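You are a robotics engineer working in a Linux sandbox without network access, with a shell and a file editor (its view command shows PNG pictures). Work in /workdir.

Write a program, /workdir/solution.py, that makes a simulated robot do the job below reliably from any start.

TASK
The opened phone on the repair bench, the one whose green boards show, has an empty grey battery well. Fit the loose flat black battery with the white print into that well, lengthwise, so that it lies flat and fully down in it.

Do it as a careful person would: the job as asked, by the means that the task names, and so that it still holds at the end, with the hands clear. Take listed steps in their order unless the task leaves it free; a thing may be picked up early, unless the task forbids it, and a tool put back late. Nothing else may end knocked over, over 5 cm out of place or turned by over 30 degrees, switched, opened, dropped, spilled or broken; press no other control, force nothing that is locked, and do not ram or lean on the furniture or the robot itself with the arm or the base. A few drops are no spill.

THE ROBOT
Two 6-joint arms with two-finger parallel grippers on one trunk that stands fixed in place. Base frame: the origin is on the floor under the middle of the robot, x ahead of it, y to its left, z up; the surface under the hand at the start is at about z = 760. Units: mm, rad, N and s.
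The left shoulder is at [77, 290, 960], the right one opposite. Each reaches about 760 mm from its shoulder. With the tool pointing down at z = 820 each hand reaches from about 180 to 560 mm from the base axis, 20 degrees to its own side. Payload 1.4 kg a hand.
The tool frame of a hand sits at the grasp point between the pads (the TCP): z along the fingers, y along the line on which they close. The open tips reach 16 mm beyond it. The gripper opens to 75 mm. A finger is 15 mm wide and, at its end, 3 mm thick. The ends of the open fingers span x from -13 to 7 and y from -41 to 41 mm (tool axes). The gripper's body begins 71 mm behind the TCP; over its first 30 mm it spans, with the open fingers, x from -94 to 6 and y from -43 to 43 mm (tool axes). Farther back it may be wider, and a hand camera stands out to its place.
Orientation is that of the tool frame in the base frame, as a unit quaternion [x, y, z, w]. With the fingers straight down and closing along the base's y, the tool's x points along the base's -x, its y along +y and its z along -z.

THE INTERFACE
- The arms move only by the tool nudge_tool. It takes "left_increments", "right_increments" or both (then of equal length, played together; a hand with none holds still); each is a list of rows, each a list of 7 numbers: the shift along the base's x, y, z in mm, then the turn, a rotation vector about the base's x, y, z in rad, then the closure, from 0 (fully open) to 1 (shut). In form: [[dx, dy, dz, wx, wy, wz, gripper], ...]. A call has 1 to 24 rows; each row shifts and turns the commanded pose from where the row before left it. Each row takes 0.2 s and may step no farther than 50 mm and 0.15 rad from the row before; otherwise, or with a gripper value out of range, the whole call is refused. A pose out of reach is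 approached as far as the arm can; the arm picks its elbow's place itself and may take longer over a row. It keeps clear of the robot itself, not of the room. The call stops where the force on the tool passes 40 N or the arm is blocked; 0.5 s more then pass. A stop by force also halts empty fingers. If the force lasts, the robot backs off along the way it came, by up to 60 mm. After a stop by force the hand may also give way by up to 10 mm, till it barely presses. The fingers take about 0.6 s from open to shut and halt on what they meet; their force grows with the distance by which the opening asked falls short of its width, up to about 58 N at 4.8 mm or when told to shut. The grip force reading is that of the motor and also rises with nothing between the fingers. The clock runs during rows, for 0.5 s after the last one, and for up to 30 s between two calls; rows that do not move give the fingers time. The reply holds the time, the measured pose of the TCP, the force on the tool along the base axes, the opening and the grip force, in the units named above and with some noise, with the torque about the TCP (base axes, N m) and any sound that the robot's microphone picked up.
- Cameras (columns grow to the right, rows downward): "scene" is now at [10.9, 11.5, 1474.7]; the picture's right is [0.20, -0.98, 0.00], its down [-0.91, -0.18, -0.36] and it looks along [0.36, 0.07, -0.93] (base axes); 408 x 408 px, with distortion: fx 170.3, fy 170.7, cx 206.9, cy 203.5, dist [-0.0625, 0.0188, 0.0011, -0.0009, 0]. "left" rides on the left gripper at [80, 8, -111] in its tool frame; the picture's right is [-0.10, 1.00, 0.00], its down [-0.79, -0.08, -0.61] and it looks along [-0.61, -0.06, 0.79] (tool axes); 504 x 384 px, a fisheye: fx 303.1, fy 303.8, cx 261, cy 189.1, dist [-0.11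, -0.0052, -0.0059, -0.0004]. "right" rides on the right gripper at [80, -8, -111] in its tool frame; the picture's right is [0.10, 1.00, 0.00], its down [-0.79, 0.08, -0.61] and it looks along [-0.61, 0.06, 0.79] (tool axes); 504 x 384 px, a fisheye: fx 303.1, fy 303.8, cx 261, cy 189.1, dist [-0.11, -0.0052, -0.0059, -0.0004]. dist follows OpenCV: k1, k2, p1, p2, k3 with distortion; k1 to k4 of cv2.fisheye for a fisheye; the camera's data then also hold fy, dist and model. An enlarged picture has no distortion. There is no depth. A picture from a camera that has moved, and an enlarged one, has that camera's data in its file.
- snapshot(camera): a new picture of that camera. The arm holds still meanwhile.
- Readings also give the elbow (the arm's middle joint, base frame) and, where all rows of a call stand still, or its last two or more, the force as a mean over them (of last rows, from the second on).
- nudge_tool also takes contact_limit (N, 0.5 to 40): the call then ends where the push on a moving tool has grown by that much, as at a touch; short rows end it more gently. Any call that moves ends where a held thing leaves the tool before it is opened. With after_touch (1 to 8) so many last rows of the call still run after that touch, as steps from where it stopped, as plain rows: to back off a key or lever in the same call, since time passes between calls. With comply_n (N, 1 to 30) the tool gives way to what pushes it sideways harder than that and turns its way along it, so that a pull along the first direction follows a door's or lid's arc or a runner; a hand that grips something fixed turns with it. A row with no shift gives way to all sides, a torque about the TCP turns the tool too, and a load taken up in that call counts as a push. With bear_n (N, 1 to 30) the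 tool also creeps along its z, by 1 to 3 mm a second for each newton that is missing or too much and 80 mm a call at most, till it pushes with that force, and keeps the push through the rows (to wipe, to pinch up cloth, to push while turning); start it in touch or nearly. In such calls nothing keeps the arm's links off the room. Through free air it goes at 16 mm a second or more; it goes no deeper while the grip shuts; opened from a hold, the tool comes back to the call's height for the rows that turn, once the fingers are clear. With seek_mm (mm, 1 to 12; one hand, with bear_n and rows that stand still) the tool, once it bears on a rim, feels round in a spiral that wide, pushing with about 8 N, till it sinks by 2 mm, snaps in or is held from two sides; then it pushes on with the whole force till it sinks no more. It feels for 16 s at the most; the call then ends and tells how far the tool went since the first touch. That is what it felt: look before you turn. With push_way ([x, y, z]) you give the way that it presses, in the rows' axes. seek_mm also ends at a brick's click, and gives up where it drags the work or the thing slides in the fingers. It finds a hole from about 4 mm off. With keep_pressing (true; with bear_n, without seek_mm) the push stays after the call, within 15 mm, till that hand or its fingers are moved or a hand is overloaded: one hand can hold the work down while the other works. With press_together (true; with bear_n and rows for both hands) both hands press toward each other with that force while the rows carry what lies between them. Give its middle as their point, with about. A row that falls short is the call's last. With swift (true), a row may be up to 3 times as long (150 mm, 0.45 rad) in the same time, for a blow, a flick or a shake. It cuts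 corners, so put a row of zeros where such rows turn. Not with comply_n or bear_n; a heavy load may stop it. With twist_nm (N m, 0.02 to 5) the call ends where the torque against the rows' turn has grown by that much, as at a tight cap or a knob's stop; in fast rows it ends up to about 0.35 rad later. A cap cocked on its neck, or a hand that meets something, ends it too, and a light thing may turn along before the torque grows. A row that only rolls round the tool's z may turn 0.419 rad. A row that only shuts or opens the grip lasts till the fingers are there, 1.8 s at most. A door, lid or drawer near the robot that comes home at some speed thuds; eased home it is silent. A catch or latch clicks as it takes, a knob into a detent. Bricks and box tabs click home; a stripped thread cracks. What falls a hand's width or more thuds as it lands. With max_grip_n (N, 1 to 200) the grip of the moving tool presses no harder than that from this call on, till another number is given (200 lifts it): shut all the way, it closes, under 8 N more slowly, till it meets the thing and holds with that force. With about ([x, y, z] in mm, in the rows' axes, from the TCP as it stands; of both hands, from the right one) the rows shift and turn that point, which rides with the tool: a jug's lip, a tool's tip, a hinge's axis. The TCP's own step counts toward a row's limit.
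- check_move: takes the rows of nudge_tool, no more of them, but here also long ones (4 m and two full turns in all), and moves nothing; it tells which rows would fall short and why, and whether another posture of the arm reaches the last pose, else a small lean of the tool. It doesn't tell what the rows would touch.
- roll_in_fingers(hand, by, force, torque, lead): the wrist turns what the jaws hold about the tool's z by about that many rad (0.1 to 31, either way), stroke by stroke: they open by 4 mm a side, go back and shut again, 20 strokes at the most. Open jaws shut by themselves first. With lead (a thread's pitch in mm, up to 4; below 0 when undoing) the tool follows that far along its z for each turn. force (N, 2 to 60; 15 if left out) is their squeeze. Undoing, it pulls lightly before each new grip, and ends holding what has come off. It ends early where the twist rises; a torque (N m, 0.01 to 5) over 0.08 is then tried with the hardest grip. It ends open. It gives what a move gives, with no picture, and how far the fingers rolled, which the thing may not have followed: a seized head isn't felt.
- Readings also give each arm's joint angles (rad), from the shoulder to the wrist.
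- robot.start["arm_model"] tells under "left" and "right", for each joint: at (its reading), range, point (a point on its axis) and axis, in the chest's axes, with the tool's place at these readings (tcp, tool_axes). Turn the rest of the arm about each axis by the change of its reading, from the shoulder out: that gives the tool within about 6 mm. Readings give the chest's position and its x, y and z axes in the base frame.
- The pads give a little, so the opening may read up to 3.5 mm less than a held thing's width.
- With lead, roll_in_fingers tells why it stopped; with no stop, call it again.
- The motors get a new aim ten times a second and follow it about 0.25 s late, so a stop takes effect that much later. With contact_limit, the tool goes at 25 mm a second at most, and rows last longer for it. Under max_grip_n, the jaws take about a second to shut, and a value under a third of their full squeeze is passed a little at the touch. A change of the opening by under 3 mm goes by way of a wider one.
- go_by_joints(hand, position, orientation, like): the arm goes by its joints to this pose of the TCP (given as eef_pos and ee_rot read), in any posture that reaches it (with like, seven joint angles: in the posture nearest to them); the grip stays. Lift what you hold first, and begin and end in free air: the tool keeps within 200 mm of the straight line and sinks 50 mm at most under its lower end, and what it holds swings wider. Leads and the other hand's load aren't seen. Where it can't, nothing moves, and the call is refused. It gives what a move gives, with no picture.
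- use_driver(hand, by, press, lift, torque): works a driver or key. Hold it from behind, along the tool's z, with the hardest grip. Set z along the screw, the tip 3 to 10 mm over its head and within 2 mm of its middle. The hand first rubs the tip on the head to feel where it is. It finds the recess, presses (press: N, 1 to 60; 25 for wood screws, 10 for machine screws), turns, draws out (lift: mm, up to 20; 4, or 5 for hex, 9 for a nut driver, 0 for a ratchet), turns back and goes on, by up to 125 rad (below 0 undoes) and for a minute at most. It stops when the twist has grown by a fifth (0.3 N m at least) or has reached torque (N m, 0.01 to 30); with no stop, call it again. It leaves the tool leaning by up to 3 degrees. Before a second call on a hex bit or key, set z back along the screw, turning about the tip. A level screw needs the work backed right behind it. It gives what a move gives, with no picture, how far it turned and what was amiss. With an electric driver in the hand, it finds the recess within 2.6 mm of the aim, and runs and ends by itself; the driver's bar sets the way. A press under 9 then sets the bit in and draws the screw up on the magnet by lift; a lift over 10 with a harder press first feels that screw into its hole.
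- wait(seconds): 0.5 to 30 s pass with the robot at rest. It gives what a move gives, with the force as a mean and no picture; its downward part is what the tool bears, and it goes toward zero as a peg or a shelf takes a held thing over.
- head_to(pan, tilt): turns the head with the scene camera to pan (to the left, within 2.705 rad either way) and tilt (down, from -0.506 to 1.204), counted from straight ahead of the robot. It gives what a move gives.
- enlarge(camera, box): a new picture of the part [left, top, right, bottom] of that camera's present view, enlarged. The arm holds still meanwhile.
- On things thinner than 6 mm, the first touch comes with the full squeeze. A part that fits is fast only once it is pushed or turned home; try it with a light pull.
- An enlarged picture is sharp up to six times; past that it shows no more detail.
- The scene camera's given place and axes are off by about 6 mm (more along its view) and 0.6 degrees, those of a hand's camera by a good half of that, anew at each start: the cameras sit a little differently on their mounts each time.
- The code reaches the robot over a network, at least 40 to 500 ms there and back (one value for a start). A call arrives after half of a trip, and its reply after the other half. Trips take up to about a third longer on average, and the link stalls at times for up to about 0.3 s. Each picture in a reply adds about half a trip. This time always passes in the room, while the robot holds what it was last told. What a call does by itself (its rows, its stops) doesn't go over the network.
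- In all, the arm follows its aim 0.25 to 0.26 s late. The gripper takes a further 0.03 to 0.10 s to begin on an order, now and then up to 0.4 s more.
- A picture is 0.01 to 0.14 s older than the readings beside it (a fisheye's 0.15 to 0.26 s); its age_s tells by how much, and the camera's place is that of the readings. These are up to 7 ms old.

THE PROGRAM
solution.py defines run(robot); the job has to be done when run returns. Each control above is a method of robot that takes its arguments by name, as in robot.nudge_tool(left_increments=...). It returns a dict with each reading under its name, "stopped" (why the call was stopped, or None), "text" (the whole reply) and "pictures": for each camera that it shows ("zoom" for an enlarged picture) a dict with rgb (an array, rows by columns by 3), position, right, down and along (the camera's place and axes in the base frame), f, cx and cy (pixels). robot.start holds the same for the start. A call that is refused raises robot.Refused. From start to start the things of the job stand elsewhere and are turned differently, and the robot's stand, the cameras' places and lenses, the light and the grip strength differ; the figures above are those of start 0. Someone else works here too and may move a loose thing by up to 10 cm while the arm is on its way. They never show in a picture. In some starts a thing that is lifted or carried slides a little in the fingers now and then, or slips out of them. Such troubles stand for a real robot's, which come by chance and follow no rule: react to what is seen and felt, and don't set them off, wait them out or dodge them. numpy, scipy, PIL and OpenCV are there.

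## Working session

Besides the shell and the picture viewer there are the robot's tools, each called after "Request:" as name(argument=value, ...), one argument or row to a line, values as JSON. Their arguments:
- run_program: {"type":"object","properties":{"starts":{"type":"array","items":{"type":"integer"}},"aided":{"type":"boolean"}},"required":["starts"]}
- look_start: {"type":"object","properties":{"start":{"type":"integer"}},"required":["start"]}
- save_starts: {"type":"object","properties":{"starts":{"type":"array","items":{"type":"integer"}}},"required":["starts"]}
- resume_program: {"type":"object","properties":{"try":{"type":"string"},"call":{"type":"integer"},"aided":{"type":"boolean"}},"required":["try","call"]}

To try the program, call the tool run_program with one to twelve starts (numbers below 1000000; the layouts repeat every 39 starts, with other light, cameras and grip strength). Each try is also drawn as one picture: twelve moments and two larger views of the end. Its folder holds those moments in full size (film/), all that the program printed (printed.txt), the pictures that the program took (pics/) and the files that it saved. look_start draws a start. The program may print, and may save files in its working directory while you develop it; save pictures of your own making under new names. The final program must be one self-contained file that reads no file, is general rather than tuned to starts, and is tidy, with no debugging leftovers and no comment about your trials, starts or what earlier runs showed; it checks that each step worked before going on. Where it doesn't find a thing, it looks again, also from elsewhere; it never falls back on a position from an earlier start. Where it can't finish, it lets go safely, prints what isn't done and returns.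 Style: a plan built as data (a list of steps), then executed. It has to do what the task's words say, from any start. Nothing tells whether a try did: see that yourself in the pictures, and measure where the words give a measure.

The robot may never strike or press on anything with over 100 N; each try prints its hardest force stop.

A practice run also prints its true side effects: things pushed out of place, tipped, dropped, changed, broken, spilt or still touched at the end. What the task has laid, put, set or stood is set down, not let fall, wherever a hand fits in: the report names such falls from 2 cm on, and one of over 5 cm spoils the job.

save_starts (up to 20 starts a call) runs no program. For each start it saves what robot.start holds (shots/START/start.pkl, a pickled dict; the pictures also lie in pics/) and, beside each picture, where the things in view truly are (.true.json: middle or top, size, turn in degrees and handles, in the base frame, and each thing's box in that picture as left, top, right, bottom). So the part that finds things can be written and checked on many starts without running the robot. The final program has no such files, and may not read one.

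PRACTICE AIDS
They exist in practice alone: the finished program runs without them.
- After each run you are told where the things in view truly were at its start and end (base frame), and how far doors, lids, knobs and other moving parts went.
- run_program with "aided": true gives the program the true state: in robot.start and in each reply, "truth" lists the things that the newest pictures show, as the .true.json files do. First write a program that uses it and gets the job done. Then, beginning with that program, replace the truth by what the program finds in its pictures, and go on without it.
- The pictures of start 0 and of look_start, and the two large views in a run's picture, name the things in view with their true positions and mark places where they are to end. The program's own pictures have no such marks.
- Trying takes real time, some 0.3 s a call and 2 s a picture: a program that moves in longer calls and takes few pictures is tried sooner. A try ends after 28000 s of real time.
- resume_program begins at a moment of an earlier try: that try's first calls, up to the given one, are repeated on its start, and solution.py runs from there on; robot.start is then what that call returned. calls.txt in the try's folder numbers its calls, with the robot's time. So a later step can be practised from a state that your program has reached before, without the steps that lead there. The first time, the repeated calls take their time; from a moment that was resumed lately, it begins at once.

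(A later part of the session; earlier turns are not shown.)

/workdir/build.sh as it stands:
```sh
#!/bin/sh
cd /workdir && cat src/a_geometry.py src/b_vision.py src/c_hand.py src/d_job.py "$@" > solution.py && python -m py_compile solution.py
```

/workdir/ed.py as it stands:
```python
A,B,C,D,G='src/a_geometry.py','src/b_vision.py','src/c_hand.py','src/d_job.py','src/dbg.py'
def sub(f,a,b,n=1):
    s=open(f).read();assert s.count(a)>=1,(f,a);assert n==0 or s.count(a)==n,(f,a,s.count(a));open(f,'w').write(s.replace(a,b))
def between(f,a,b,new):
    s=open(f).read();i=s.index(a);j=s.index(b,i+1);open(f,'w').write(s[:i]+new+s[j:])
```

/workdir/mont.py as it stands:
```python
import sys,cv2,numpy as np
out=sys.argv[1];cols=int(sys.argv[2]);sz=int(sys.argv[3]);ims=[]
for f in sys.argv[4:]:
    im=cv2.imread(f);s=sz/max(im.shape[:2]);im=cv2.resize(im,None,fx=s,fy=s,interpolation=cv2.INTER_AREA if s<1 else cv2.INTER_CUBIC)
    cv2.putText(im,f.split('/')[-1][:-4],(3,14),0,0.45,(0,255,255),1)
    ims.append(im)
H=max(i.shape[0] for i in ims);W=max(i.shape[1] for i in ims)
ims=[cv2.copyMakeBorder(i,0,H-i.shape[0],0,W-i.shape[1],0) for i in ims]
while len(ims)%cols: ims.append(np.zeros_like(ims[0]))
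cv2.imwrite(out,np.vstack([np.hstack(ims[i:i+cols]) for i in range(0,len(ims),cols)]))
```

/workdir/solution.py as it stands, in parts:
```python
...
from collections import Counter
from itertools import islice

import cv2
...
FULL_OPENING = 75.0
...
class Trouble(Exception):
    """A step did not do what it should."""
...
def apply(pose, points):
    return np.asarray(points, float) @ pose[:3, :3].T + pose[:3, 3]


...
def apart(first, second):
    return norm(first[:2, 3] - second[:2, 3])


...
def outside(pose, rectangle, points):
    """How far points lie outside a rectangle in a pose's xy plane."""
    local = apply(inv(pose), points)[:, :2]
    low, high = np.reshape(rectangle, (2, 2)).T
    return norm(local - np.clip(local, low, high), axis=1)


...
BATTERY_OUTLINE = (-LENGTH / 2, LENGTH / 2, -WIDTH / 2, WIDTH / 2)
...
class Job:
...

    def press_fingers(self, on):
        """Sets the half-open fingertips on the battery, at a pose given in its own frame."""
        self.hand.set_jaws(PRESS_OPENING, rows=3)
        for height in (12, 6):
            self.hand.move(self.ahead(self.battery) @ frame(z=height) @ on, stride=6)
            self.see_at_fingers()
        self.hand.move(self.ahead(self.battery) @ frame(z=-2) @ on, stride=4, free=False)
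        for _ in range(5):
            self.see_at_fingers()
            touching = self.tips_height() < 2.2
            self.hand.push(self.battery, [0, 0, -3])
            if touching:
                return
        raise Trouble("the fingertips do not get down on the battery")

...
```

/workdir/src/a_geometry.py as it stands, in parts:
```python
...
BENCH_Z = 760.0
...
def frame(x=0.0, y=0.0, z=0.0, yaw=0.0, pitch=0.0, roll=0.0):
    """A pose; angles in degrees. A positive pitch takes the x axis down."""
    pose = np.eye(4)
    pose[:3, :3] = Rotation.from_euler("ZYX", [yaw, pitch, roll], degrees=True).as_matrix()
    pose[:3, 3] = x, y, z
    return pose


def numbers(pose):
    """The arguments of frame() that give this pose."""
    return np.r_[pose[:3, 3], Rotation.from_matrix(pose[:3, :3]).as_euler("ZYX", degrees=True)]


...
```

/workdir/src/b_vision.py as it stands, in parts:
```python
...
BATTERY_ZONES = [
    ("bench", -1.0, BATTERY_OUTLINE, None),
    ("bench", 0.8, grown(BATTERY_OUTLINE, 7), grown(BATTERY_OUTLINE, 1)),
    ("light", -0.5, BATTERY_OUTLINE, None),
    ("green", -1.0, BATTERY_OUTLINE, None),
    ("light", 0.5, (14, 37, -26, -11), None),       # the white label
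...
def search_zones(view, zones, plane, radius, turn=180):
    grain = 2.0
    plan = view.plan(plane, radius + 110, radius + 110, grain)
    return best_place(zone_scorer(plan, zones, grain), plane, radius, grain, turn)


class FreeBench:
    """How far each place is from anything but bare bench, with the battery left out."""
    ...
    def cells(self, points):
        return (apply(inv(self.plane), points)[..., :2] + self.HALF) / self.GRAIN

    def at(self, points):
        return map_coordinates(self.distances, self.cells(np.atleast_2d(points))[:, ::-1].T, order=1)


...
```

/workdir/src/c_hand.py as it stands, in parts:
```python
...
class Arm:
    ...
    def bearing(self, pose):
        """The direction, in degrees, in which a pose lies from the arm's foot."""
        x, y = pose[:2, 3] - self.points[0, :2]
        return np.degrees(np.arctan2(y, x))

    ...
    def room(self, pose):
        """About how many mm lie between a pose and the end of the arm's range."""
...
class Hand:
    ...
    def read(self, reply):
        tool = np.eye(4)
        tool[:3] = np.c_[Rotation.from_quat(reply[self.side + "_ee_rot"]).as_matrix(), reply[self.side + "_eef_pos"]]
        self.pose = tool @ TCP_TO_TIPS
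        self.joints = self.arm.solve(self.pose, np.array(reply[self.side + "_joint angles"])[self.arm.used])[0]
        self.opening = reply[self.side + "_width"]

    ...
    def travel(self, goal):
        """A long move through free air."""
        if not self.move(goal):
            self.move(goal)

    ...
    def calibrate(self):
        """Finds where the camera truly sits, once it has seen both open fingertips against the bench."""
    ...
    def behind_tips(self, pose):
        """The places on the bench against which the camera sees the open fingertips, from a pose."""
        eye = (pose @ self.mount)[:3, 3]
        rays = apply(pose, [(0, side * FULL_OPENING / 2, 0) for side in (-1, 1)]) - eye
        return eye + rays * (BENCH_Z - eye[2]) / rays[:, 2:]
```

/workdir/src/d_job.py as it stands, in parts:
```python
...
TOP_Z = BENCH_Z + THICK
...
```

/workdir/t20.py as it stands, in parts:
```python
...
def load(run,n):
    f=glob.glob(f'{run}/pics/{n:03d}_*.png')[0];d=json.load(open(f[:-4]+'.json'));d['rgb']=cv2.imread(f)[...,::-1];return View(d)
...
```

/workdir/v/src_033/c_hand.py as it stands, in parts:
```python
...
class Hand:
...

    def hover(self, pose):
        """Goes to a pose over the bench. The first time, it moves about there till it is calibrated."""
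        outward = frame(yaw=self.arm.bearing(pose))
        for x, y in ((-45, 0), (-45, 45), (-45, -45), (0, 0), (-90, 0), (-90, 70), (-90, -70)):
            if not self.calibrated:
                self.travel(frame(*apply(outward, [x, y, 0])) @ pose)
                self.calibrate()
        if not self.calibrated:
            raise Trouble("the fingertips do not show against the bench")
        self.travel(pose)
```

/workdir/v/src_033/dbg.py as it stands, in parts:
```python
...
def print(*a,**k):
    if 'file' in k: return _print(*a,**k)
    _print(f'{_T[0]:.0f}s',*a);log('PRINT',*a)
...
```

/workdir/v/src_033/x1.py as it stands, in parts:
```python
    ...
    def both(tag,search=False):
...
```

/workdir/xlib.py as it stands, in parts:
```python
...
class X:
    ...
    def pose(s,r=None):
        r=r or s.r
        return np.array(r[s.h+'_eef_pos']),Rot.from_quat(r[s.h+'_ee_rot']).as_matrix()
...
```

Request:
run_program(
  starts=[391,392,52,402,403,404,405,406],
)

```text
start 391: the program ran to its end; ended at 95 s after 72 calls; force stops 0; side effects: none; picture: runs/034_start391/film.png
truly, at the start (base frame, mm): fitted battery middle [510.0, -70.0, 762.0], turned -27.0 degrees; phone battery well top [373.0, 136.0, 762.0], turned 135.0 degrees; opened phone middle [382.0, 127.0, 763.0], turned 135.0 degrees; steel parts dish middle [481.0, 233.0, 768.0], turned 135.0 degrees; flux tin lid middle [343.0, 385.0, 776.0], turned 135.0 degrees; flux tin middle [343.0, 385.0, 768.0], turned 135.0 degrees; straight tweezers leg middle [537.0, 279.0, 764.0], turned to -0.0 degrees (shut 0.0, open 2.0); straight tweezers middle [529.0, 287.0, 761.0], turned 133.0 degrees; nylon spudger middle [429.0, 387.0, 762.0], turned 137.0 degrees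; yellow screen cloth middle [582.0, 140.0, 761.0]; SIM card tray middle [509.0, 366.0, 764.0], turned 136.0 degrees; SIM card tray middle [532.0, 378.0, 764.0], turned 138.0 degrees; opening pick middle [449.0, 434.0, 763.0], turned -175.0 degrees; SIM card tray middle [551.0, 392.0, 764.0], turned 124.0 degrees; opening pick middle [495.0, 438.0, 763.0], turned 135.0 degrees; speaker module middle [394.0, 486.0, 765.0], turned 125.0 degrees
truly, at the end (base frame, mm): fitted battery middle [375.0, 136.0, 764.0], turned -45.0 degrees; phone battery well top [373.0, 136.0, 762.0], turned 135.0 degrees; flux tin lid middle [343.0, 385.0, 776.0], turned 135.0 degrees; flux tin middle [343.0, 385.0, 768.0], turned 135.0 degrees; glass dish middle [247.0, 516.0, 775.0], turned 135.0 degrees; nylon spudger middle [429.0, 387.0, 762.0], turned 137.0 degrees; speaker module middle [394.0, 486.0, 765.0], turned 125.0 degrees; suction cup middle [350.0, 558.0, 781.0], turned 165.0 degrees; opening pick middle [449.0, 434.0, 763.0], turned -175.0 degrees; camera module middle [421.0, 501.0, 765.0], turned 155.0 degrees; battery tester middle [159.0, 583.0, 767.0], turned 135.0 degrees; opening pick middle [495.0, 438.0, 763.0], turned 135.0 degrees; SIM card tray middle [509.0, 366.0, 764.0], turned 136.0 degrees; green bottle cap middle [493.0, 494.0, 766.0], turned 135.0 degrees; steel parts dish middle [481.0, 233.0, 768.0], turned 135.0 degrees; SIM card tray middle [532.0, 378.0, 764.0], turned 138.0 degrees
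truly, parts that move: straight tweezers leg turns from 0 (shut) to 2 (open) degrees: -0 at the start, -0 to -0 on the way, -0 at the end; peg jaw turns from 0 (shut) to 24 (open) degrees: -0 at the start, -0 to -0 on the way, -0 at the end
95s Done: the battery lies flat in the well.

start 392: the program ran to its end; ended at 158 s after 89 calls; force stops 0; side effects: none; picture: runs/034_start392/film.png
truly, at the start (base frame, mm): fitted battery middle [537.0, -100.0, 762.0], turned 138.0 degrees; phone battery well top [373.0, 65.0, 762.0], turned 135.0 degrees; flux tin lid middle [343.0, 315.0, 776.0], turned 135.0 degrees; steel parts dish middle [481.0, 163.0, 768.0], turned 135.0 degrees; opened phone middle [382.0, 57.0, 763.0], turned 135.0 degrees; flux tin middle [343.0, 315.0, 768.0], turned 135.0 degrees; nylon spudger middle [429.0, 316.0, 762.0], turned 137.0 degrees; straight tweezers leg middle [537.0, 208.0, 764.0], turned to -0.0 degrees (shut 0.0, open 2.0); straight tweezers middle [529.0, 216.0, 761.0], turned 133.0 degrees; SIM card tray middle [509.0, 296.0, 764.0], turned 136.0 degrees; opening pick middle [449.0, 363.0, 763.0], turned -175.0 degrees; SIM card tray middle [532.0, 307.0, 764.0], turned 138.0 degrees; opening pick middle [495.0, 367.0, 763.0], turned 135.0 degrees; speaker module middle [394.0, 415.0, 765.0], turned 125.0 degrees; SIM card tray middle [551.0, 321.0, 764.0], turned 124.0 degrees; yellow screen cloth middle [582.0, 70.0, 761.0]
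truly, at the end (base frame, mm): fitted battery middle [373.0, 64.0, 764.0], turned 135.0 degrees; phone battery well top [373.0, 65.0, 762.0], turned 135.0 degrees; glass dish middle [247.0, 445.0, 775.0], turned 135.0 degrees; flux tin lid middle [343.0, 315.0, 776.0], turned 135.0 degrees; flux tin middle [343.0, 315.0, 768.0], turned 135.0 degrees; suction cup middle [350.0, 487.0, 781.0], turned 165.0 degrees; speaker module middle [394.0, 415.0, 765.0], turned 125.0 degrees; battery tester middle [159.0, 513.0, 767.0], turned 135.0 degrees; camera module middle [421.0, 431.0, 765.0], turned 155.0 degrees; nylon spudger middle [429.0, 316.0, 762.0], turned 137.0 degrees; opening pick middle [449.0, 363.0, 763.0], turned -175.0 degrees; opening pick middle [495.0, 367.0, 763.0], turned 135.0 degrees; green bottle cap middle [493.0, 423.0, 766.0], turned 135.0 degrees; dark parts pot middle [368.0, 612.0, 778.0], turned 135.0 degrees; white cleaning brush middle [447.0, 571.0, 770.0], turned -117.0 degrees; blue flux brush middle [414.0, 594.0, 766.0], turned 140.0 degrees
truly, parts that move: straight tweezers leg turns from 0 (shut) to 2 (open) degrees: -0 at the start, -0 to -0 on the way, -0 at the end; battery test button slides from 0 (shut) to 2 (open) mm: -0 at the start, -0 to -0 on the way, -0 at the end; peg jaw turns from 0 (shut) to 24 (open) degrees: -0 at the start, -0 to -0 on the way, -0 at the end
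33s Could not pick up the battery: the battery does not show where it was.
54s Could not let go and look again: the battery is not where it was.
157s Done: the battery lies flat in the well.

start 52: the program ran to its end; ended at 212 s after 134 calls; force stops 0; side effects: none; picture: runs/034_start52/film.png
truly, at the start (base frame, mm): fitted battery middle [608.0, -100.0, 762.0], turned -47.0 degrees; phone battery well top [444.0, 65.0, 762.0], turned 135.0 degrees; opened phone middle [453.0, 57.0, 763.0], turned 135.0 degrees; flux tin lid middle [414.0, 315.0, 776.0], turned 135.0 degrees; flux tin middle [414.0, 315.0, 768.0], turned 135.0 degrees; steel parts dish middle [552.0, 163.0, 768.0], turned 135.0 degrees; nylon spudger middle [500.0, 316.0, 762.0], turned 137.0 degrees; inner cover middle [665.0, -255.0, 761.0], turned 135.0 degrees; straight tweezers leg middle [608.0, 208.0, 764.0], turned to -0.0 degrees (shut 0.0, open 2.0); glass dish middle [318.0, 445.0, 775.0], turned 135.0 degrees; straight tweezers middle [600.0, 216.0, 761.0], turned 133.0 degrees; opening pick middle [520.0, 363.0, 763.0], turned -175.0 degrees; SIM card tray middle [580.0, 296.0, 764.0], turned 136.0 degrees; speaker module middle [465.0, 415.0, 765.0], turned 125.0 degrees; SIM card tray middle [603.0, 307.0, 764.0], turned 138.0 degrees; opening pick middle [566.0, 367.0, 763.0], turned 135.0 degrees
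truly, at the end (base frame, mm): fitted battery middle [445.0, 65.0, 764.0], turned -45.0 degrees; phone battery well top [444.0, 65.0, 762.0], turned 135.0 degrees; glass dish middle [318.0, 445.0, 775.0], turned 135.0 degrees; battery tester middle [230.0, 513.0, 767.0], turned 135.0 degrees; flux tin lid middle [414.0, 315.0, 776.0], turned 135.0 degrees; flux tin middle [414.0, 315.0, 768.0], turned 135.0 degrees; suction cup middle [421.0, 487.0, 781.0], turned 165.0 degrees; speaker module middle [465.0, 415.0, 765.0], turned 125.0 degrees; camera module middle [492.0, 431.0, 765.0], turned 155.0 degrees; nylon spudger middle [500.0, 316.0, 762.0], turned 137.0 degrees; opening pick middle [520.0, 363.0, 763.0], turned -175.0 degrees; dark parts pot middle [439.0, 612.0, 778.0], turned 135.0 degrees; blue flux brush middle [484.0, 594.0, 766.0], turned 140.0 degrees; opening pick middle [566.0, 367.0, 763.0], turned 135.0 degrees; green bottle cap middle [564.0, 423.0, 766.0], turned 135.0 degrees; white cleaning brush middle [518.0, 571.0, 770.0], turned -117.0 degrees
truly, parts that move: straight tweezers leg turns from 0 (shut) to 2 (open) degrees: -0 at the start, -0 to -0 on the way, -0 at the end; battery test button slides from 0 (shut) to 2 (open) mm: -0 at the start, -0 to -0 on the way, -0 at the end
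212s Done: the battery lies flat in the well.

start 402: the program ran to its end; ended at 134 s after 96 calls; force stops 0; side effects: none; picture: runs/034_start402/film.png
truly, at the start (base frame, mm): fitted battery middle [526.0, -96.0, 762.0], turned -144.0 degrees; phone battery well top [409.0, 101.0, 762.0], turned 135.0 degrees; opened phone middle [417.0, 92.0, 763.0], turned 135.0 degrees; flux tin lid middle [378.0, 350.0, 776.0], turned 135.0 degrees; flux tin middle [378.0, 350.0, 768.0], turned 135.0 degrees; steel parts dish middle [516.0, 198.0, 768.0], turned 135.0 degrees; nylon spudger middle [465.0, 351.0, 762.0], turned 137.0 degrees; straight tweezers leg middle [572.0, 243.0, 764.0], turned to -0.0 degrees (shut 0.0, open 2.0); straight tweezers middle [564.0, 252.0, 761.0], turned 133.0 degrees; SIM card tray middle [544.0, 331.0, 764.0], turned 136.0 degrees; opening pick middle [484.0, 399.0, 763.0], turned -175.0 degrees; yellow screen cloth middle [618.0, 105.0, 761.0]; inner cover middle [629.0, -219.0, 761.0], turned 135.0 degrees; SIM card tray middle [567.0, 342.0, 764.0], turned 138.0 degrees; speaker module middle [429.0, 450.0, 765.0], turned 125.0 degrees; glass dish middle [283.0, 481.0, 775.0], turned 135.0 degrees
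truly, at the end (base frame, mm): fitted battery middle [409.0, 100.0, 764.0], turned 135.0 degrees; phone battery well top [409.0, 100.0, 762.0], turned 135.0 degrees; flux tin lid middle [378.0, 350.0, 776.0], turned 135.0 degrees; glass dish middle [283.0, 481.0, 775.0], turned 135.0 degrees; flux tin middle [378.0, 350.0, 768.0], turned 135.0 degrees; speaker module middle [429.0, 450.0, 765.0], turned 125.0 degrees; battery tester middle [194.0, 548.0, 767.0], turned 135.0 degrees; suction cup middle [385.0, 523.0, 781.0], turned 165.0 degrees; nylon spudger middle [465.0, 351.0, 762.0], turned 137.0 degrees; camera module middle [457.0, 466.0, 765.0], turned 155.0 degrees; battery test button middle [197.0, 594.0, 775.0], slid to -0.0 (shut 0.0, open 2.0); opening pick middle [484.0, 399.0, 763.0], turned -175.0 degrees; opening pick middle [531.0, 402.0, 763.0], turned 135.0 degrees; green bottle cap middle [528.0, 458.0, 766.0], turned 135.0 degrees; SIM card tray middle [544.0, 331.0, 764.0], turned 136.0 degrees; solder reel middle [71.0, 608.0, 772.0], turned 135.0 degrees
truly, parts that move: straight tweezers leg turns from 0 (shut) to 2 (open) degrees: -0 at the start, -0 to -0 on the way, -0 at the end; battery test button slides from 0 (shut) to 2 (open) mm: -0 at the start, -0 to -0 on the way, -0 at the end
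134s Done: the battery lies flat in the well.

start 403: the program ran to its end; ended at 225 s after 159 calls; force stops 0; side effects: none; picture: runs/034_start403/film.png
truly, at the start (base frame, mm): fitted battery middle [608.0, -100.0, 762.0], turned -47.0 degrees; phone battery well top [444.0, 65.0, 762.0], turned 135.0 degrees; opened phone middle [453.0, 57.0, 763.0], turned 135.0 degrees; flux tin lid middle [414.0, 315.0, 776.0], turned 135.0 degrees; flux tin middle [414.0, 315.0, 768.0], turned 135.0 degrees; steel parts dish middle [552.0, 163.0, 768.0], turned 135.0 degrees; nylon spudger middle [500.0, 316.0, 762.0], turned 137.0 degrees; straight tweezers leg middle [608.0, 208.0, 764.0], turned to -0.0 degrees (shut 0.0, open 2.0); straight tweezers middle [600.0, 216.0, 761.0], turned 133.0 degrees; inner cover middle [665.0, -255.0, 761.0], turned 135.0 degrees; SIM card tray middle [580.0, 296.0, 764.0], turned 136.0 degrees; opening pick middle [520.0, 363.0, 763.0], turned -175.0 degrees; yellow screen cloth middle [653.0, 70.0, 761.0]; glass dish middle [318.0, 445.0, 775.0], turned 135.0 degrees; speaker module middle [465.0, 415.0, 765.0], turned 125.0 degrees; SIM card tray middle [603.0, 307.0, 764.0], turned 138.0 degrees
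truly, at the end (base frame, mm): fitted battery middle [443.0, 62.0, 764.0], turned -44.0 degrees; phone battery well top [441.0, 62.0, 762.0], turned 136.0 degrees; glass dish middle [318.0, 445.0, 775.0], turned 135.0 degrees; battery tester middle [230.0, 513.0, 767.0], turned 135.0 degrees; flux tin lid middle [414.0, 315.0, 776.0], turned 135.0 degrees; flux tin middle [414.0, 315.0, 768.0], turned 135.0 degrees; suction cup middle [421.0, 487.0, 781.0], turned 165.0 degrees; speaker module middle [465.0, 415.0, 765.0], turned 125.0 degrees; camera module middle [492.0, 431.0, 765.0], turned 155.0 degrees; nylon spudger middle [500.0, 316.0, 762.0], turned 137.0 degrees; opening pick middle [520.0, 363.0, 763.0], turned -175.0 degrees; dark parts pot middle [439.0, 612.0, 778.0], turned 135.0 degrees; blue flux brush middle [484.0, 594.0, 766.0], turned 140.0 degrees; opening pick middle [566.0, 367.0, 763.0], turned 135.0 degrees; green bottle cap middle [564.0, 423.0, 766.0], turned 135.0 degrees; white cleaning brush middle [518.0, 571.0, 770.0], turned -117.0 degrees
truly, parts that move: straight tweezers leg turns from 0 (shut) to 2 (open) degrees: -0 at the start, -0 to -0 on the way, -0 at the end
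154s Could not carry the battery over the well: stopped in row 8 (left hand): the held thing left the tool.
225s Done: the battery lies flat in the well.

start 404: the program ran to its end; ended at 87 s after 65 calls; force stops 0; side effects: none; picture: runs/034_start404/film.png
truly, at the start (base frame, mm): fitted battery middle [476.0, -107.0, 762.0], turned 97.0 degrees; phone battery well top [373.0, 65.0, 762.0], turned 135.0 degrees; flux tin lid middle [343.0, 315.0, 776.0], turned 135.0 degrees; steel parts dish middle [481.0, 163.0, 768.0], turned 135.0 degrees; opened phone middle [382.0, 57.0, 763.0], turned 135.0 degrees; flux tin middle [343.0, 315.0, 768.0], turned 135.0 degrees; nylon spudger middle [429.0, 316.0, 762.0], turned 137.0 degrees; straight tweezers leg middle [537.0, 208.0, 764.0], turned to -0.0 degrees (shut 0.0, open 2.0); straight tweezers middle [529.0, 216.0, 761.0], turned 133.0 degrees; SIM card tray middle [509.0, 296.0, 764.0], turned 136.0 degrees; opening pick middle [449.0, 363.0, 763.0], turned -175.0 degrees; SIM card tray middle [532.0, 307.0, 764.0], turned 138.0 degrees; opening pick middle [495.0, 367.0, 763.0], turned 135.0 degrees; speaker module middle [394.0, 415.0, 765.0], turned 125.0 degrees; SIM card tray middle [551.0, 321.0, 764.0], turned 124.0 degrees; yellow screen cloth middle [582.0, 70.0, 761.0]
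truly, at the end (base frame, mm): fitted battery middle [374.0, 65.0, 764.0], turned -45.0 degrees; phone battery well top [373.0, 65.0, 762.0], turned 135.0 degrees; glass dish middle [247.0, 445.0, 775.0], turned 135.0 degrees; flux tin lid middle [343.0, 315.0, 776.0], turned 135.0 degrees; flux tin middle [343.0, 315.0, 768.0], turned 135.0 degrees; suction cup middle [350.0, 487.0, 781.0], turned 165.0 degrees; speaker module middle [394.0, 415.0, 765.0], turned 125.0 degrees; battery tester middle [159.0, 513.0, 767.0], turned 135.0 degrees; camera module middle [421.0, 431.0, 765.0], turned 155.0 degrees; nylon spudger middle [429.0, 316.0, 762.0], turned 137.0 degrees; opening pick middle [449.0, 363.0, 763.0], turned -175.0 degrees; green bottle cap middle [493.0, 423.0, 766.0], turned 135.0 degrees; opening pick middle [495.0, 367.0, 763.0], turned 135.0 degrees; dark parts pot middle [368.0, 612.0, 778.0], turned 135.0 degrees; white cleaning brush middle [447.0, 571.0, 770.0], turned -117.0 degrees; blue flux brush middle [414.0, 594.0, 766.0], turned 140.0 degrees
truly, parts that move: straight tweezers leg turns from 0 (shut) to 2 (open) degrees: -0 at the start, -0 to -0 on the way, -0 at the end; battery test button slides from 0 (shut) to 2 (open) mm: -0 at the start, -0 to -0 on the way, -0 at the end
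87s Done: the battery lies flat in the well.

start 405: the program ran to its end; ended at 96 s after 74 calls; force stops 0; side effects: none; picture: runs/034_start405/film.png
truly, at the start (base frame, mm): fitted battery middle [461.0, -107.0, 762.0], turned 7.0 degrees; phone battery well top [409.0, 101.0, 762.0], turned 135.0 degrees; opened phone middle [417.0, 92.0, 763.0], turned 135.0 degrees; flux tin lid middle [378.0, 350.0, 776.0], turned 135.0 degrees; flux tin middle [378.0, 350.0, 768.0], turned 135.0 degrees; steel parts dish middle [516.0, 198.0, 768.0], turned 135.0 degrees; nylon spudger middle [465.0, 351.0, 762.0], turned 137.0 degrees; straight tweezers leg middle [572.0, 243.0, 764.0], turned to -0.0 degrees (shut 0.0, open 2.0); straight tweezers middle [564.0, 252.0, 761.0], turned 133.0 degrees; SIM card tray middle [544.0, 331.0, 764.0], turned 136.0 degrees; opening pick middle [484.0, 399.0, 763.0], turned -175.0 degrees; glass dish middle [283.0, 481.0, 775.0], turned 135.0 degrees; speaker module middle [429.0, 450.0, 765.0], turned 125.0 degrees; yellow screen cloth middle [618.0, 105.0, 761.0]; SIM card tray middle [567.0, 342.0, 764.0], turned 138.0 degrees; opening pick middle [531.0, 402.0, 763.0], turned 135.0 degrees
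truly, at the end (base frame, mm): fitted battery middle [410.0, 100.0, 764.0], turned -45.0 degrees; phone battery well top [409.0, 100.0, 762.0], turned 135.0 degrees; flux tin lid middle [378.0, 350.0, 776.0], turned 135.0 degrees; glass dish middle [283.0, 481.0, 775.0], turned 135.0 degrees; flux tin middle [378.0, 350.0, 768.0], turned 135.0 degrees; speaker module middle [429.0, 450.0, 765.0], turned 125.0 degrees; battery tester middle [194.0, 548.0, 767.0], turned 135.0 degrees; suction cup middle [385.0, 523.0, 781.0], turned 165.0 degrees; nylon spudger middle [465.0, 351.0, 762.0], turned 137.0 degrees; camera module middle [457.0, 466.0, 765.0], turned 155.0 degrees; opening pick middle [484.0, 399.0, 763.0], turned -175.0 degrees; opening pick middle [531.0, 402.0, 763.0], turned 135.0 degrees; green bottle cap middle [528.0, 458.0, 766.0], turned 135.0 degrees; SIM card tray middle [544.0, 331.0, 764.0], turned 136.0 degrees; solder reel middle [71.0, 608.0, 772.0], turned 135.0 degrees; dark parts pot middle [404.0, 647.0, 778.0], turned 135.0 degrees
truly, parts that move: straight tweezers leg turns from 0 (shut) to 2 (open) degrees: -0 at the start, -0 to -0 on the way, -0 at the end; battery test button slides from 0 (shut) to 2 (open) mm: -0 at the start, -0 to -0 on the way, -0 at the end; peg jaw turns from 0 (shut) to 24 (open) degrees: -0 at the start, -0 to -0 on the way, -0 at the end
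96s Done: the battery lies flat in the well.

start 406: the program ran to its end; ended at 153 s after 86 calls; force stops 0; side effects: none; picture: runs/034_start406/film.png
truly, at the start (base frame, mm): fitted battery middle [453.0, -156.0, 762.0], turned 174.0 degrees; phone battery well top [373.0, 65.0, 762.0], turned 135.0 degrees; opened phone middle [382.0, 57.0, 763.0], turned 135.0 degrees; steel parts dish middle [481.0, 163.0, 768.0], turned 135.0 degrees; flux tin lid middle [343.0, 315.0, 776.0], turned 135.0 degrees; flux tin middle [343.0, 315.0, 768.0], turned 135.0 degrees; straight tweezers leg middle [537.0, 208.0, 764.0], turned to -0.0 degrees (shut 0.0, open 2.0); straight tweezers middle [529.0, 216.0, 761.0], turned 133.0 degrees; nylon spudger middle [429.0, 316.0, 762.0], turned 137.0 degrees; inner cover middle [594.0, -255.0, 761.0], turned 135.0 degrees; yellow screen cloth middle [582.0, 70.0, 761.0]; SIM card tray middle [509.0, 296.0, 764.0], turned 136.0 degrees; opening pick middle [449.0, 363.0, 763.0], turned -175.0 degrees; SIM card tray middle [532.0, 307.0, 764.0], turned 138.0 degrees; SIM card tray middle [551.0, 321.0, 764.0], turned 124.0 degrees; opening pick middle [495.0, 367.0, 763.0], turned 135.0 degrees
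truly, at the end (base frame, mm): fitted battery middle [374.0, 64.0, 764.0], turned 135.0 degrees; phone battery well top [374.0, 65.0, 762.0], turned 135.0 degrees; glass dish middle [247.0, 445.0, 775.0], turned 135.0 degrees; flux tin lid middle [343.0, 315.0, 776.0], turned 135.0 degrees; flux tin middle [343.0, 315.0, 768.0], turned 135.0 degrees; suction cup middle [350.0, 487.0, 781.0], turned 165.0 degrees; speaker module middle [394.0, 415.0, 765.0], turned 125.0 degrees; battery tester middle [159.0, 513.0, 767.0], turned 135.0 degrees; camera module middle [421.0, 431.0, 765.0], turned 155.0 degrees; nylon spudger middle [429.0, 316.0, 762.0], turned 137.0 degrees; opening pick middle [449.0, 363.0, 763.0], turned -175.0 degrees; green bottle cap middle [493.0, 423.0, 766.0], turned 135.0 degrees; opening pick middle [495.0, 367.0, 763.0], turned 135.0 degrees; dark parts pot middle [368.0, 612.0, 778.0], turned 135.0 degrees; white cleaning brush middle [447.0, 571.0, 770.0], turned -117.0 degrees; blue flux brush middle [414.0, 594.0, 766.0], turned 140.0 degrees
truly, parts that move: straight tweezers leg turns from 0 (shut) to 2 (open) degrees: -0 at the start, -0 to -0 on the way, -0 at the end; battery test button slides from 0 (shut) to 2 (open) mm: -0 at the start, -0 to -0 on the way, -0 at the end
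32s Could not pick up the battery: the battery does not show where it was.
153s Done: the battery lies flat in the well.
```

```bash
cd /workdir; for r in runs/034_*; do echo $r uncal=$(grep -c uncalibrated $r/log.txt) phonefit=$(grep -c 'phonefit False' $r/log.txt) elbow=$(grep elbow $r/log.txt | awk '{print $3}' | sort -n | head -1); done; grep -v "push\|  b \[" runs/034_start406/log.txt | head -32 | cut -c1-170; grep -v "push\|  b \[" runs/034_start392/log.txt | sed -n 8,40p | cut -c1-120 | grep -v "search battery\|printsearch"
```

```text
runs/034_start391 uncal=0 phonefit=0 elbow=
runs/034_start392 uncal=0 phonefit=0 elbow=0.74
runs/034_start402 uncal=0 phonefit=0 elbow=
runs/034_start403 uncal=0 phonefit=0 elbow=
runs/034_start404 uncal=0 phonefit=0 elbow=
runs/034_start405 uncal=4 phonefit=0 elbow=
runs/034_start406 uncal=0 phonefit=0 elbow=
runs/034_start52 uncal=0 phonefit=0 elbow=
   0.0 STEP find the phone and the battery
   6.7   search phone 300 1.49 [370.  62. 135.]
   6.7   search battery 300 1.06 [ 450.  -162.   175.5]
   6.7   grasp ('right', 356, 10, 93, 33)
   6.7 STEP pick up the battery
   6.7   grasp ('right', 356, 10, 93, 33)
  23.1   search battery 130 1.11 [ 456.6 -154.5  171. ]
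  23.1   search battery 130 1.08 [ 450.5 -156.   169.5]
  23.1   search battery 130 1.0 [ 446.3 -157.7  169.5]
  23.1   search battery 130 0.89 [ 442.2 -159.4  169.5]
  26.9   B [ 453.  -154.5  762.8  171.2   -0.3   -0.3] tips [-12.5  -7.7  52.5   4.7 -10.4  -0.4] [1. 1. 1.]
  31.6   printsearch 25 0.31 [ 454.4 -132.4 -146.8]
  31.6   B None [0. 0. 0. 0.]
  31.6 PRINT Could not pick up the battery: the battery does not show where it was.
  36.9   rise 30 27.7
  38.5   search battery 130 0.55 [ 389.2 -122.3   88.7]
  38.5   search battery 130 0.6 [ 547.9 -234.    36.2]
  38.5   search battery 130 0.58 [ 538.4 -230.5   36.2]
  38.5   search battery 130 0.58 [ 366.6 -124.8   63.2]
  38.5   printsearch 130 0.37 [ 356.7 -227.5   67.7]
  38.5   printsearch 130 0.37 [ 356.1 -224.4   69.2]
  38.5   printsearch 130 0.4 [ 441.3 -282.2  -47.8]
  38.5   printsearch 130 0.4 [ 435.6 -273.2  -47.8]
  43.8   printsearch 25 0.22 [ 523.9 -236.7  160.7]
  43.8   B None [0.  1.  0.8 0.9]
  48.5   search battery 130 0.6 [ 387.6 -120.    85.7]
  48.5   search battery 130 0.59 [ 385.  -123.7   87.2]
  48.5   search battery 130 0.58 [ 380.7 -125.    81.2]
  48.5   search battery 130 0.6 [ 377.5 -132.6   84.2]
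  48.5   printsearch 130 0.4 [ 515.2 -249.2  135.2]
  48.5   printsearch 130 0.4 [ 508.8 -245.1  135.2]
  48.5   printsearch 130 0.4 [ 502.2 -242.1  135.2]
  27.9   B [ 532.5 -113.1  756.5  139.9   -3.     5.8] tips [-24.1  13.3  59.2  -5.7 -32.4   7. ] [1. 1. 1.]
  32.7   B None [0. 0. 0. 0.]
  32.7 PRINT Could not pick up the battery: the battery does not show where it was.
  37.8   elbow 0.83
  37.8   rise 36 31.1
  44.2   B None [0.9 1.  0.3 0.3]
  47.3   elbow 0.74
  54.2   B None [1.  0.5 0.3 1. ]
  54.2 PRINT Could not let go and look again: the battery is not where it was.
  57.5   elbow 0.74
  57.5 STEP find the phone and the battery
```

```bash
cd /workdir; grep -v "push\|  b \[\|search" runs/034_start406/log.txt | sed -n 10,20p | cut -c1-150; cd runs/034_start406/pics; A=$(ls $PWD/*_zoom.png $PWD/*_right.png | sort | sed -n 4,13p); cd ../../034_start405/pics; B=$(ls $PWD/*_zoom.png | sort | sed -n 2,6p); python /workdir/mont.py /tmp/m.png 5 260 $A $B
```

```text
  53.8   B [ 376.9 -113.7  763.7  173.    -0.4   -0.2] tips [ 77.5 -33.8  85.2  -2.1  -9.5  -0.2] [0.8 1.  0.  0. ]
  53.8   grasp ('right', 353, 10, 133, 33)
  53.8 STEP pick up the battery
  53.8   grasp ('right', 353, 10, 133, 33)
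  64.5   B [ 374.4 -116.2  763.4  173.1   -0.2   -0.4] tips [ -6.9   5.7  51.1  -0.4 -10.4  -0.5] [1. 1. 1.]
  68.8   B [ 375.3 -117.2  762.9  172.9   -0.4   -0.6] tips [  0.1   1.5  22.3   0.5 -10.1  -0.2] [1. 1. 1.]
  73.1   B [ 375.5 -117.4  763.   172.9   -0.3   -0.6] tips [ -0.    0.1   3.9  -0.1 -10.   -0.1] [1. 1. 1. 1.]
  86.9   rise 34 30.4
  88.5 STEP carry the battery over the well
  99.4 STEP lower the battery's far end into the well
 103.5   P [374.   67.  763.3 132. ] E [36.3 -0.2 18.7  0.4 10.4  0.4] B [-4.9 -0.5 29.6] tips [  2.3   0.   -2.5 -10.2] F [-0.9 -3.9  0.4] lead [ 0.3
```

View /tmp/m.png

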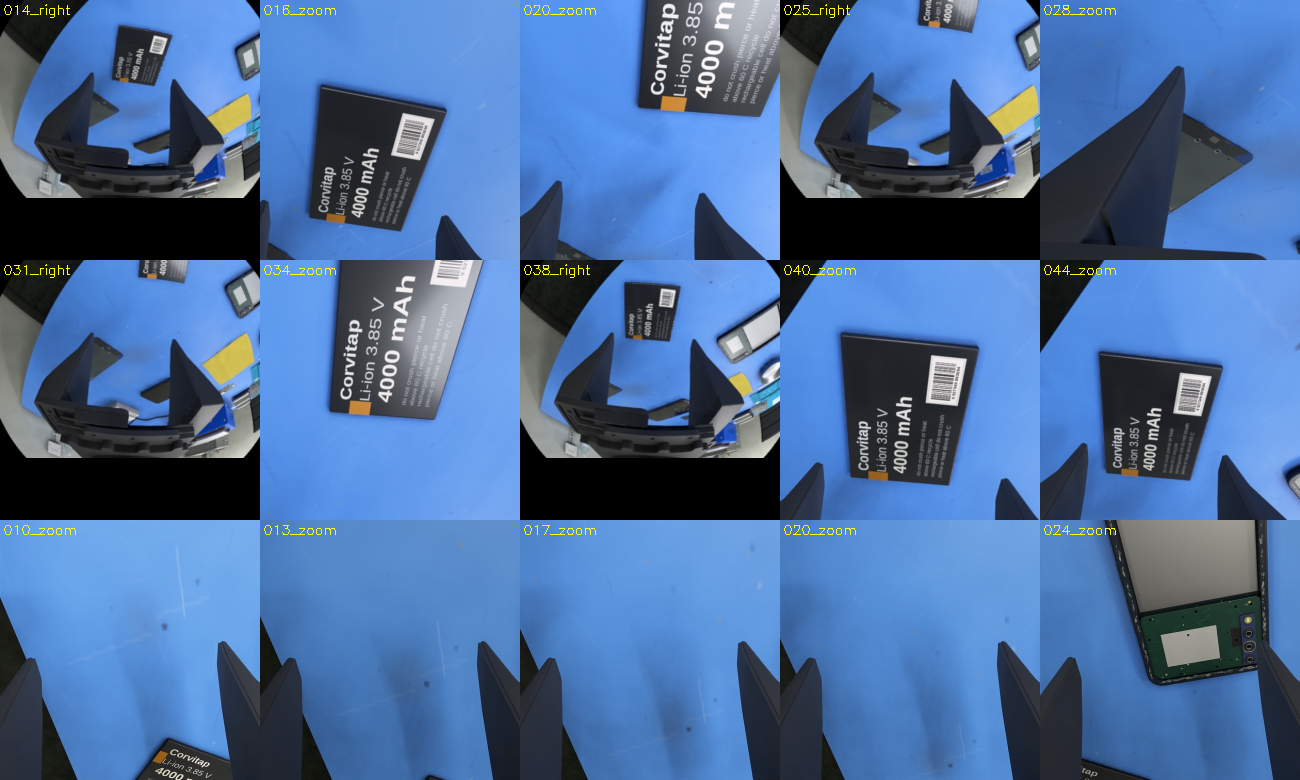

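```bash
cd /workdir; ./build.sh; cat > t26.py <<'E'
from t20 import *
run='runs/034_start405'
v=load(run,6);plane=frame(450,0,TOP_Z)
b=search_zones(v,BATTERY_ZONES,plane,300)[1];print(numbers(b))
F=FreeBench(v,plane,b)
im=np.clip(F.distances*4,0,255).astype(np.uint8)
plan=v.plan(plane,420,420,3.0)[...,::-1].astype(np.uint8)
im=np.dstack([im]*3)
for n in (10,13,17,20,24):
    w=load(run,n);h,wd=w.rgb.shape[:2]
    out=[]
    for px in ((0.12,0.53),(0.85,0.48)):
        r=w.camera[:3,:3]@np.r_[(np.array([px[0]*wd,px[1]*h])-w.centre)/w.focal,1];s=w.camera[:3,3]+r*(BENCH_Z-w.camera[2,3])/r[2]
        out.append((s[:2].round(),F.at(s).round()))
        for I in (im,plan): cv2.circle(I,tuple(int(k) for k in F.cells(s)),2,(0,0,255),-1) if I.flags.c_contiguous else None
    print(n,w.camera[:3,3],out)
cv2.imwrite('/tmp/m.png',cv2.resize(np.hstack([np.ascontiguousarray(plan),im]),None,fx=1.6,fy=1.6))
E
python t26.py; grep -n "grasp" runs/034_start405/log.txt | head -3
```

```text
[ 444.  -106.   763.3    7.5    0.     0. ]
10 [286.2  43.8 946.3] [(array([299., -89.]), array([1.], dtype=float32)), (array([391., -15.]), array([46.], dtype=float32))]
13 [261.2  75.3 945.4] [(array([276., -57.]), array([6.], dtype=float32)), (array([366.,  17.]), array([40.], dtype=float32))]
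17 [235.4 105.6 945.8] [(array([250., -26.]), array([9.], dtype=float32)), (array([340.,  48.]), array([37.], dtype=float32))]
20 [209.2 135.8 947.1] [(array([224.,   3.]), array([12.], dtype=float32)), (array([315.,  78.]), array([33.], dtype=float32))]
24 [377.7 122.5 948.9] [(array([393., -11.]), array([42.], dtype=float32)), (array([485.,  64.]), array([8.], dtype=float32))]
4:   5.1   grasp ('left', 7, 36, 17, 188)
6:   5.1   grasp ('left', 7, 36, 17, 188)
```

View /tmp/m.png

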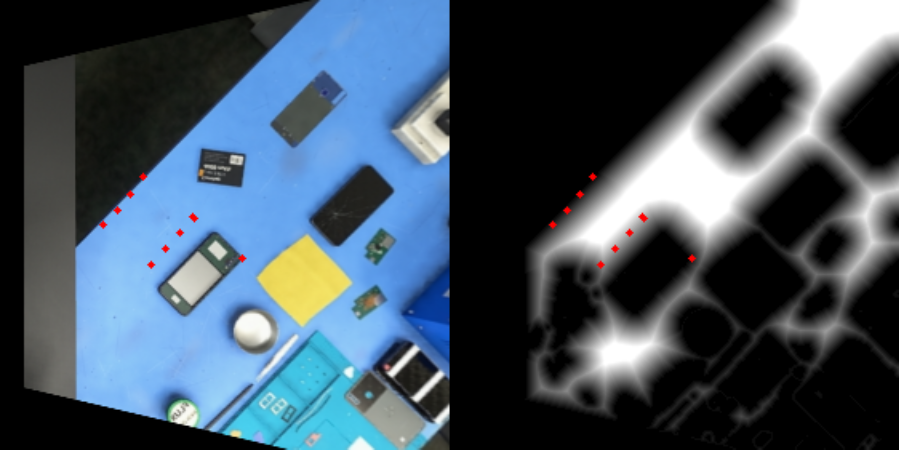

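```bash
cd /workdir; cat > e.py <<'E'
from ed import *
between(D,'    def hover(self, pose):','    def press_fingers','''    def calibrate_near(self, pose):
        """Holds the hand where bare bench lies behind its fingertips, till it has seen them both."""
        hand = self.hand

        def merit(stop):
            spots = hand.behind_tips(stop)
            clear = np.minimum(self.free.at(spots), outside(self.battery, BATTERY_OUTLINE, spots))
            return min(clear.min(), 35) - 0.1 * apart(stop, pose)

        outward = frame(*pose[:2, 3], BENCH_Z + 60, hand.arm.bearing(pose))
        stops = [outward @ frame(x, y) for x in range(-240, 1, 40) for y in range(-160, 161, 40)]
        stops = [stop for stop in stops if hand.arm.room(stop) > 10]
        for _ in stops[:10]:
            stops.sort(key=merit)
            hand.travel(stops.pop())
            hand.calibrate()
            if hand.calibrated:
                return
        raise Trouble("the fingertips do not show against the bench")

    def hover(self, pose):
        if not self.hand.calibrated:
            self.calibrate_near(pose)
        self.hand.travel(pose)

''')
sub(A,'from itertools import islice\n','')
sub(C,'''        """The places on the bench against which the camera sees the open fingertips, from a pose."""
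        eye = (pose @ self.mount)[:3, 3]
        rays = apply(pose, [(0, side * FULL_OPENING / 2, 0) for side in (-1, 1)]) - eye
''','''        """The places on the bench that lie, at a pose, behind the fingertips that are still to be seen."""
        wanted = [side for side in (-1, 1) if side not in self.tip_rays] or (-1, 1)
        eye = (pose @ self.mount)[:3, 3]
        rays = apply(pose, [(0, side * FULL_OPENING / 2, 0) for side in wanted]) - eye
''')
E
python e.py; ./build.sh; awk 'length>120' solution.py; python - <<'E'
import ast,re
s=open('/workdir/solution.py').read();t=ast.parse(s)
names=set()
for n in ast.walk(t):
    if isinstance(n,(ast.FunctionDef,ast.ClassDef)): names.add(n.name)
for n in t.body:
    if isinstance(n,ast.Assign):
        for x in ast.walk(n.targets[0]):
            if isinstance(x,ast.Name): names.add(x.id)
    if isinstance(n,(ast.Import,ast.ImportFrom)):
        for a in n.names: names.add(a.asname or a.name)
print('used once:',[n for n in names if len(re.findall(r'\b'+n+r'\b',s))<2])
E
tail -c 300 src/c_hand.py; md5sum solution.py
```

```text
used once: ['run']
t are still to be seen."""
        wanted = [side for side in (-1, 1) if side not in self.tip_rays] or (-1, 1)
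        eye = (pose @ self.mount)[:3, 3]
        rays = apply(pose, [(0, side * FULL_OPENING / 2, 0) for side in wanted]) - eye
        return eye + rays * (BENCH_Z - eye[2]) / rays[:, 2:]
d79755f79064ccda1d2fa62e96c9bd64  solution.py
```

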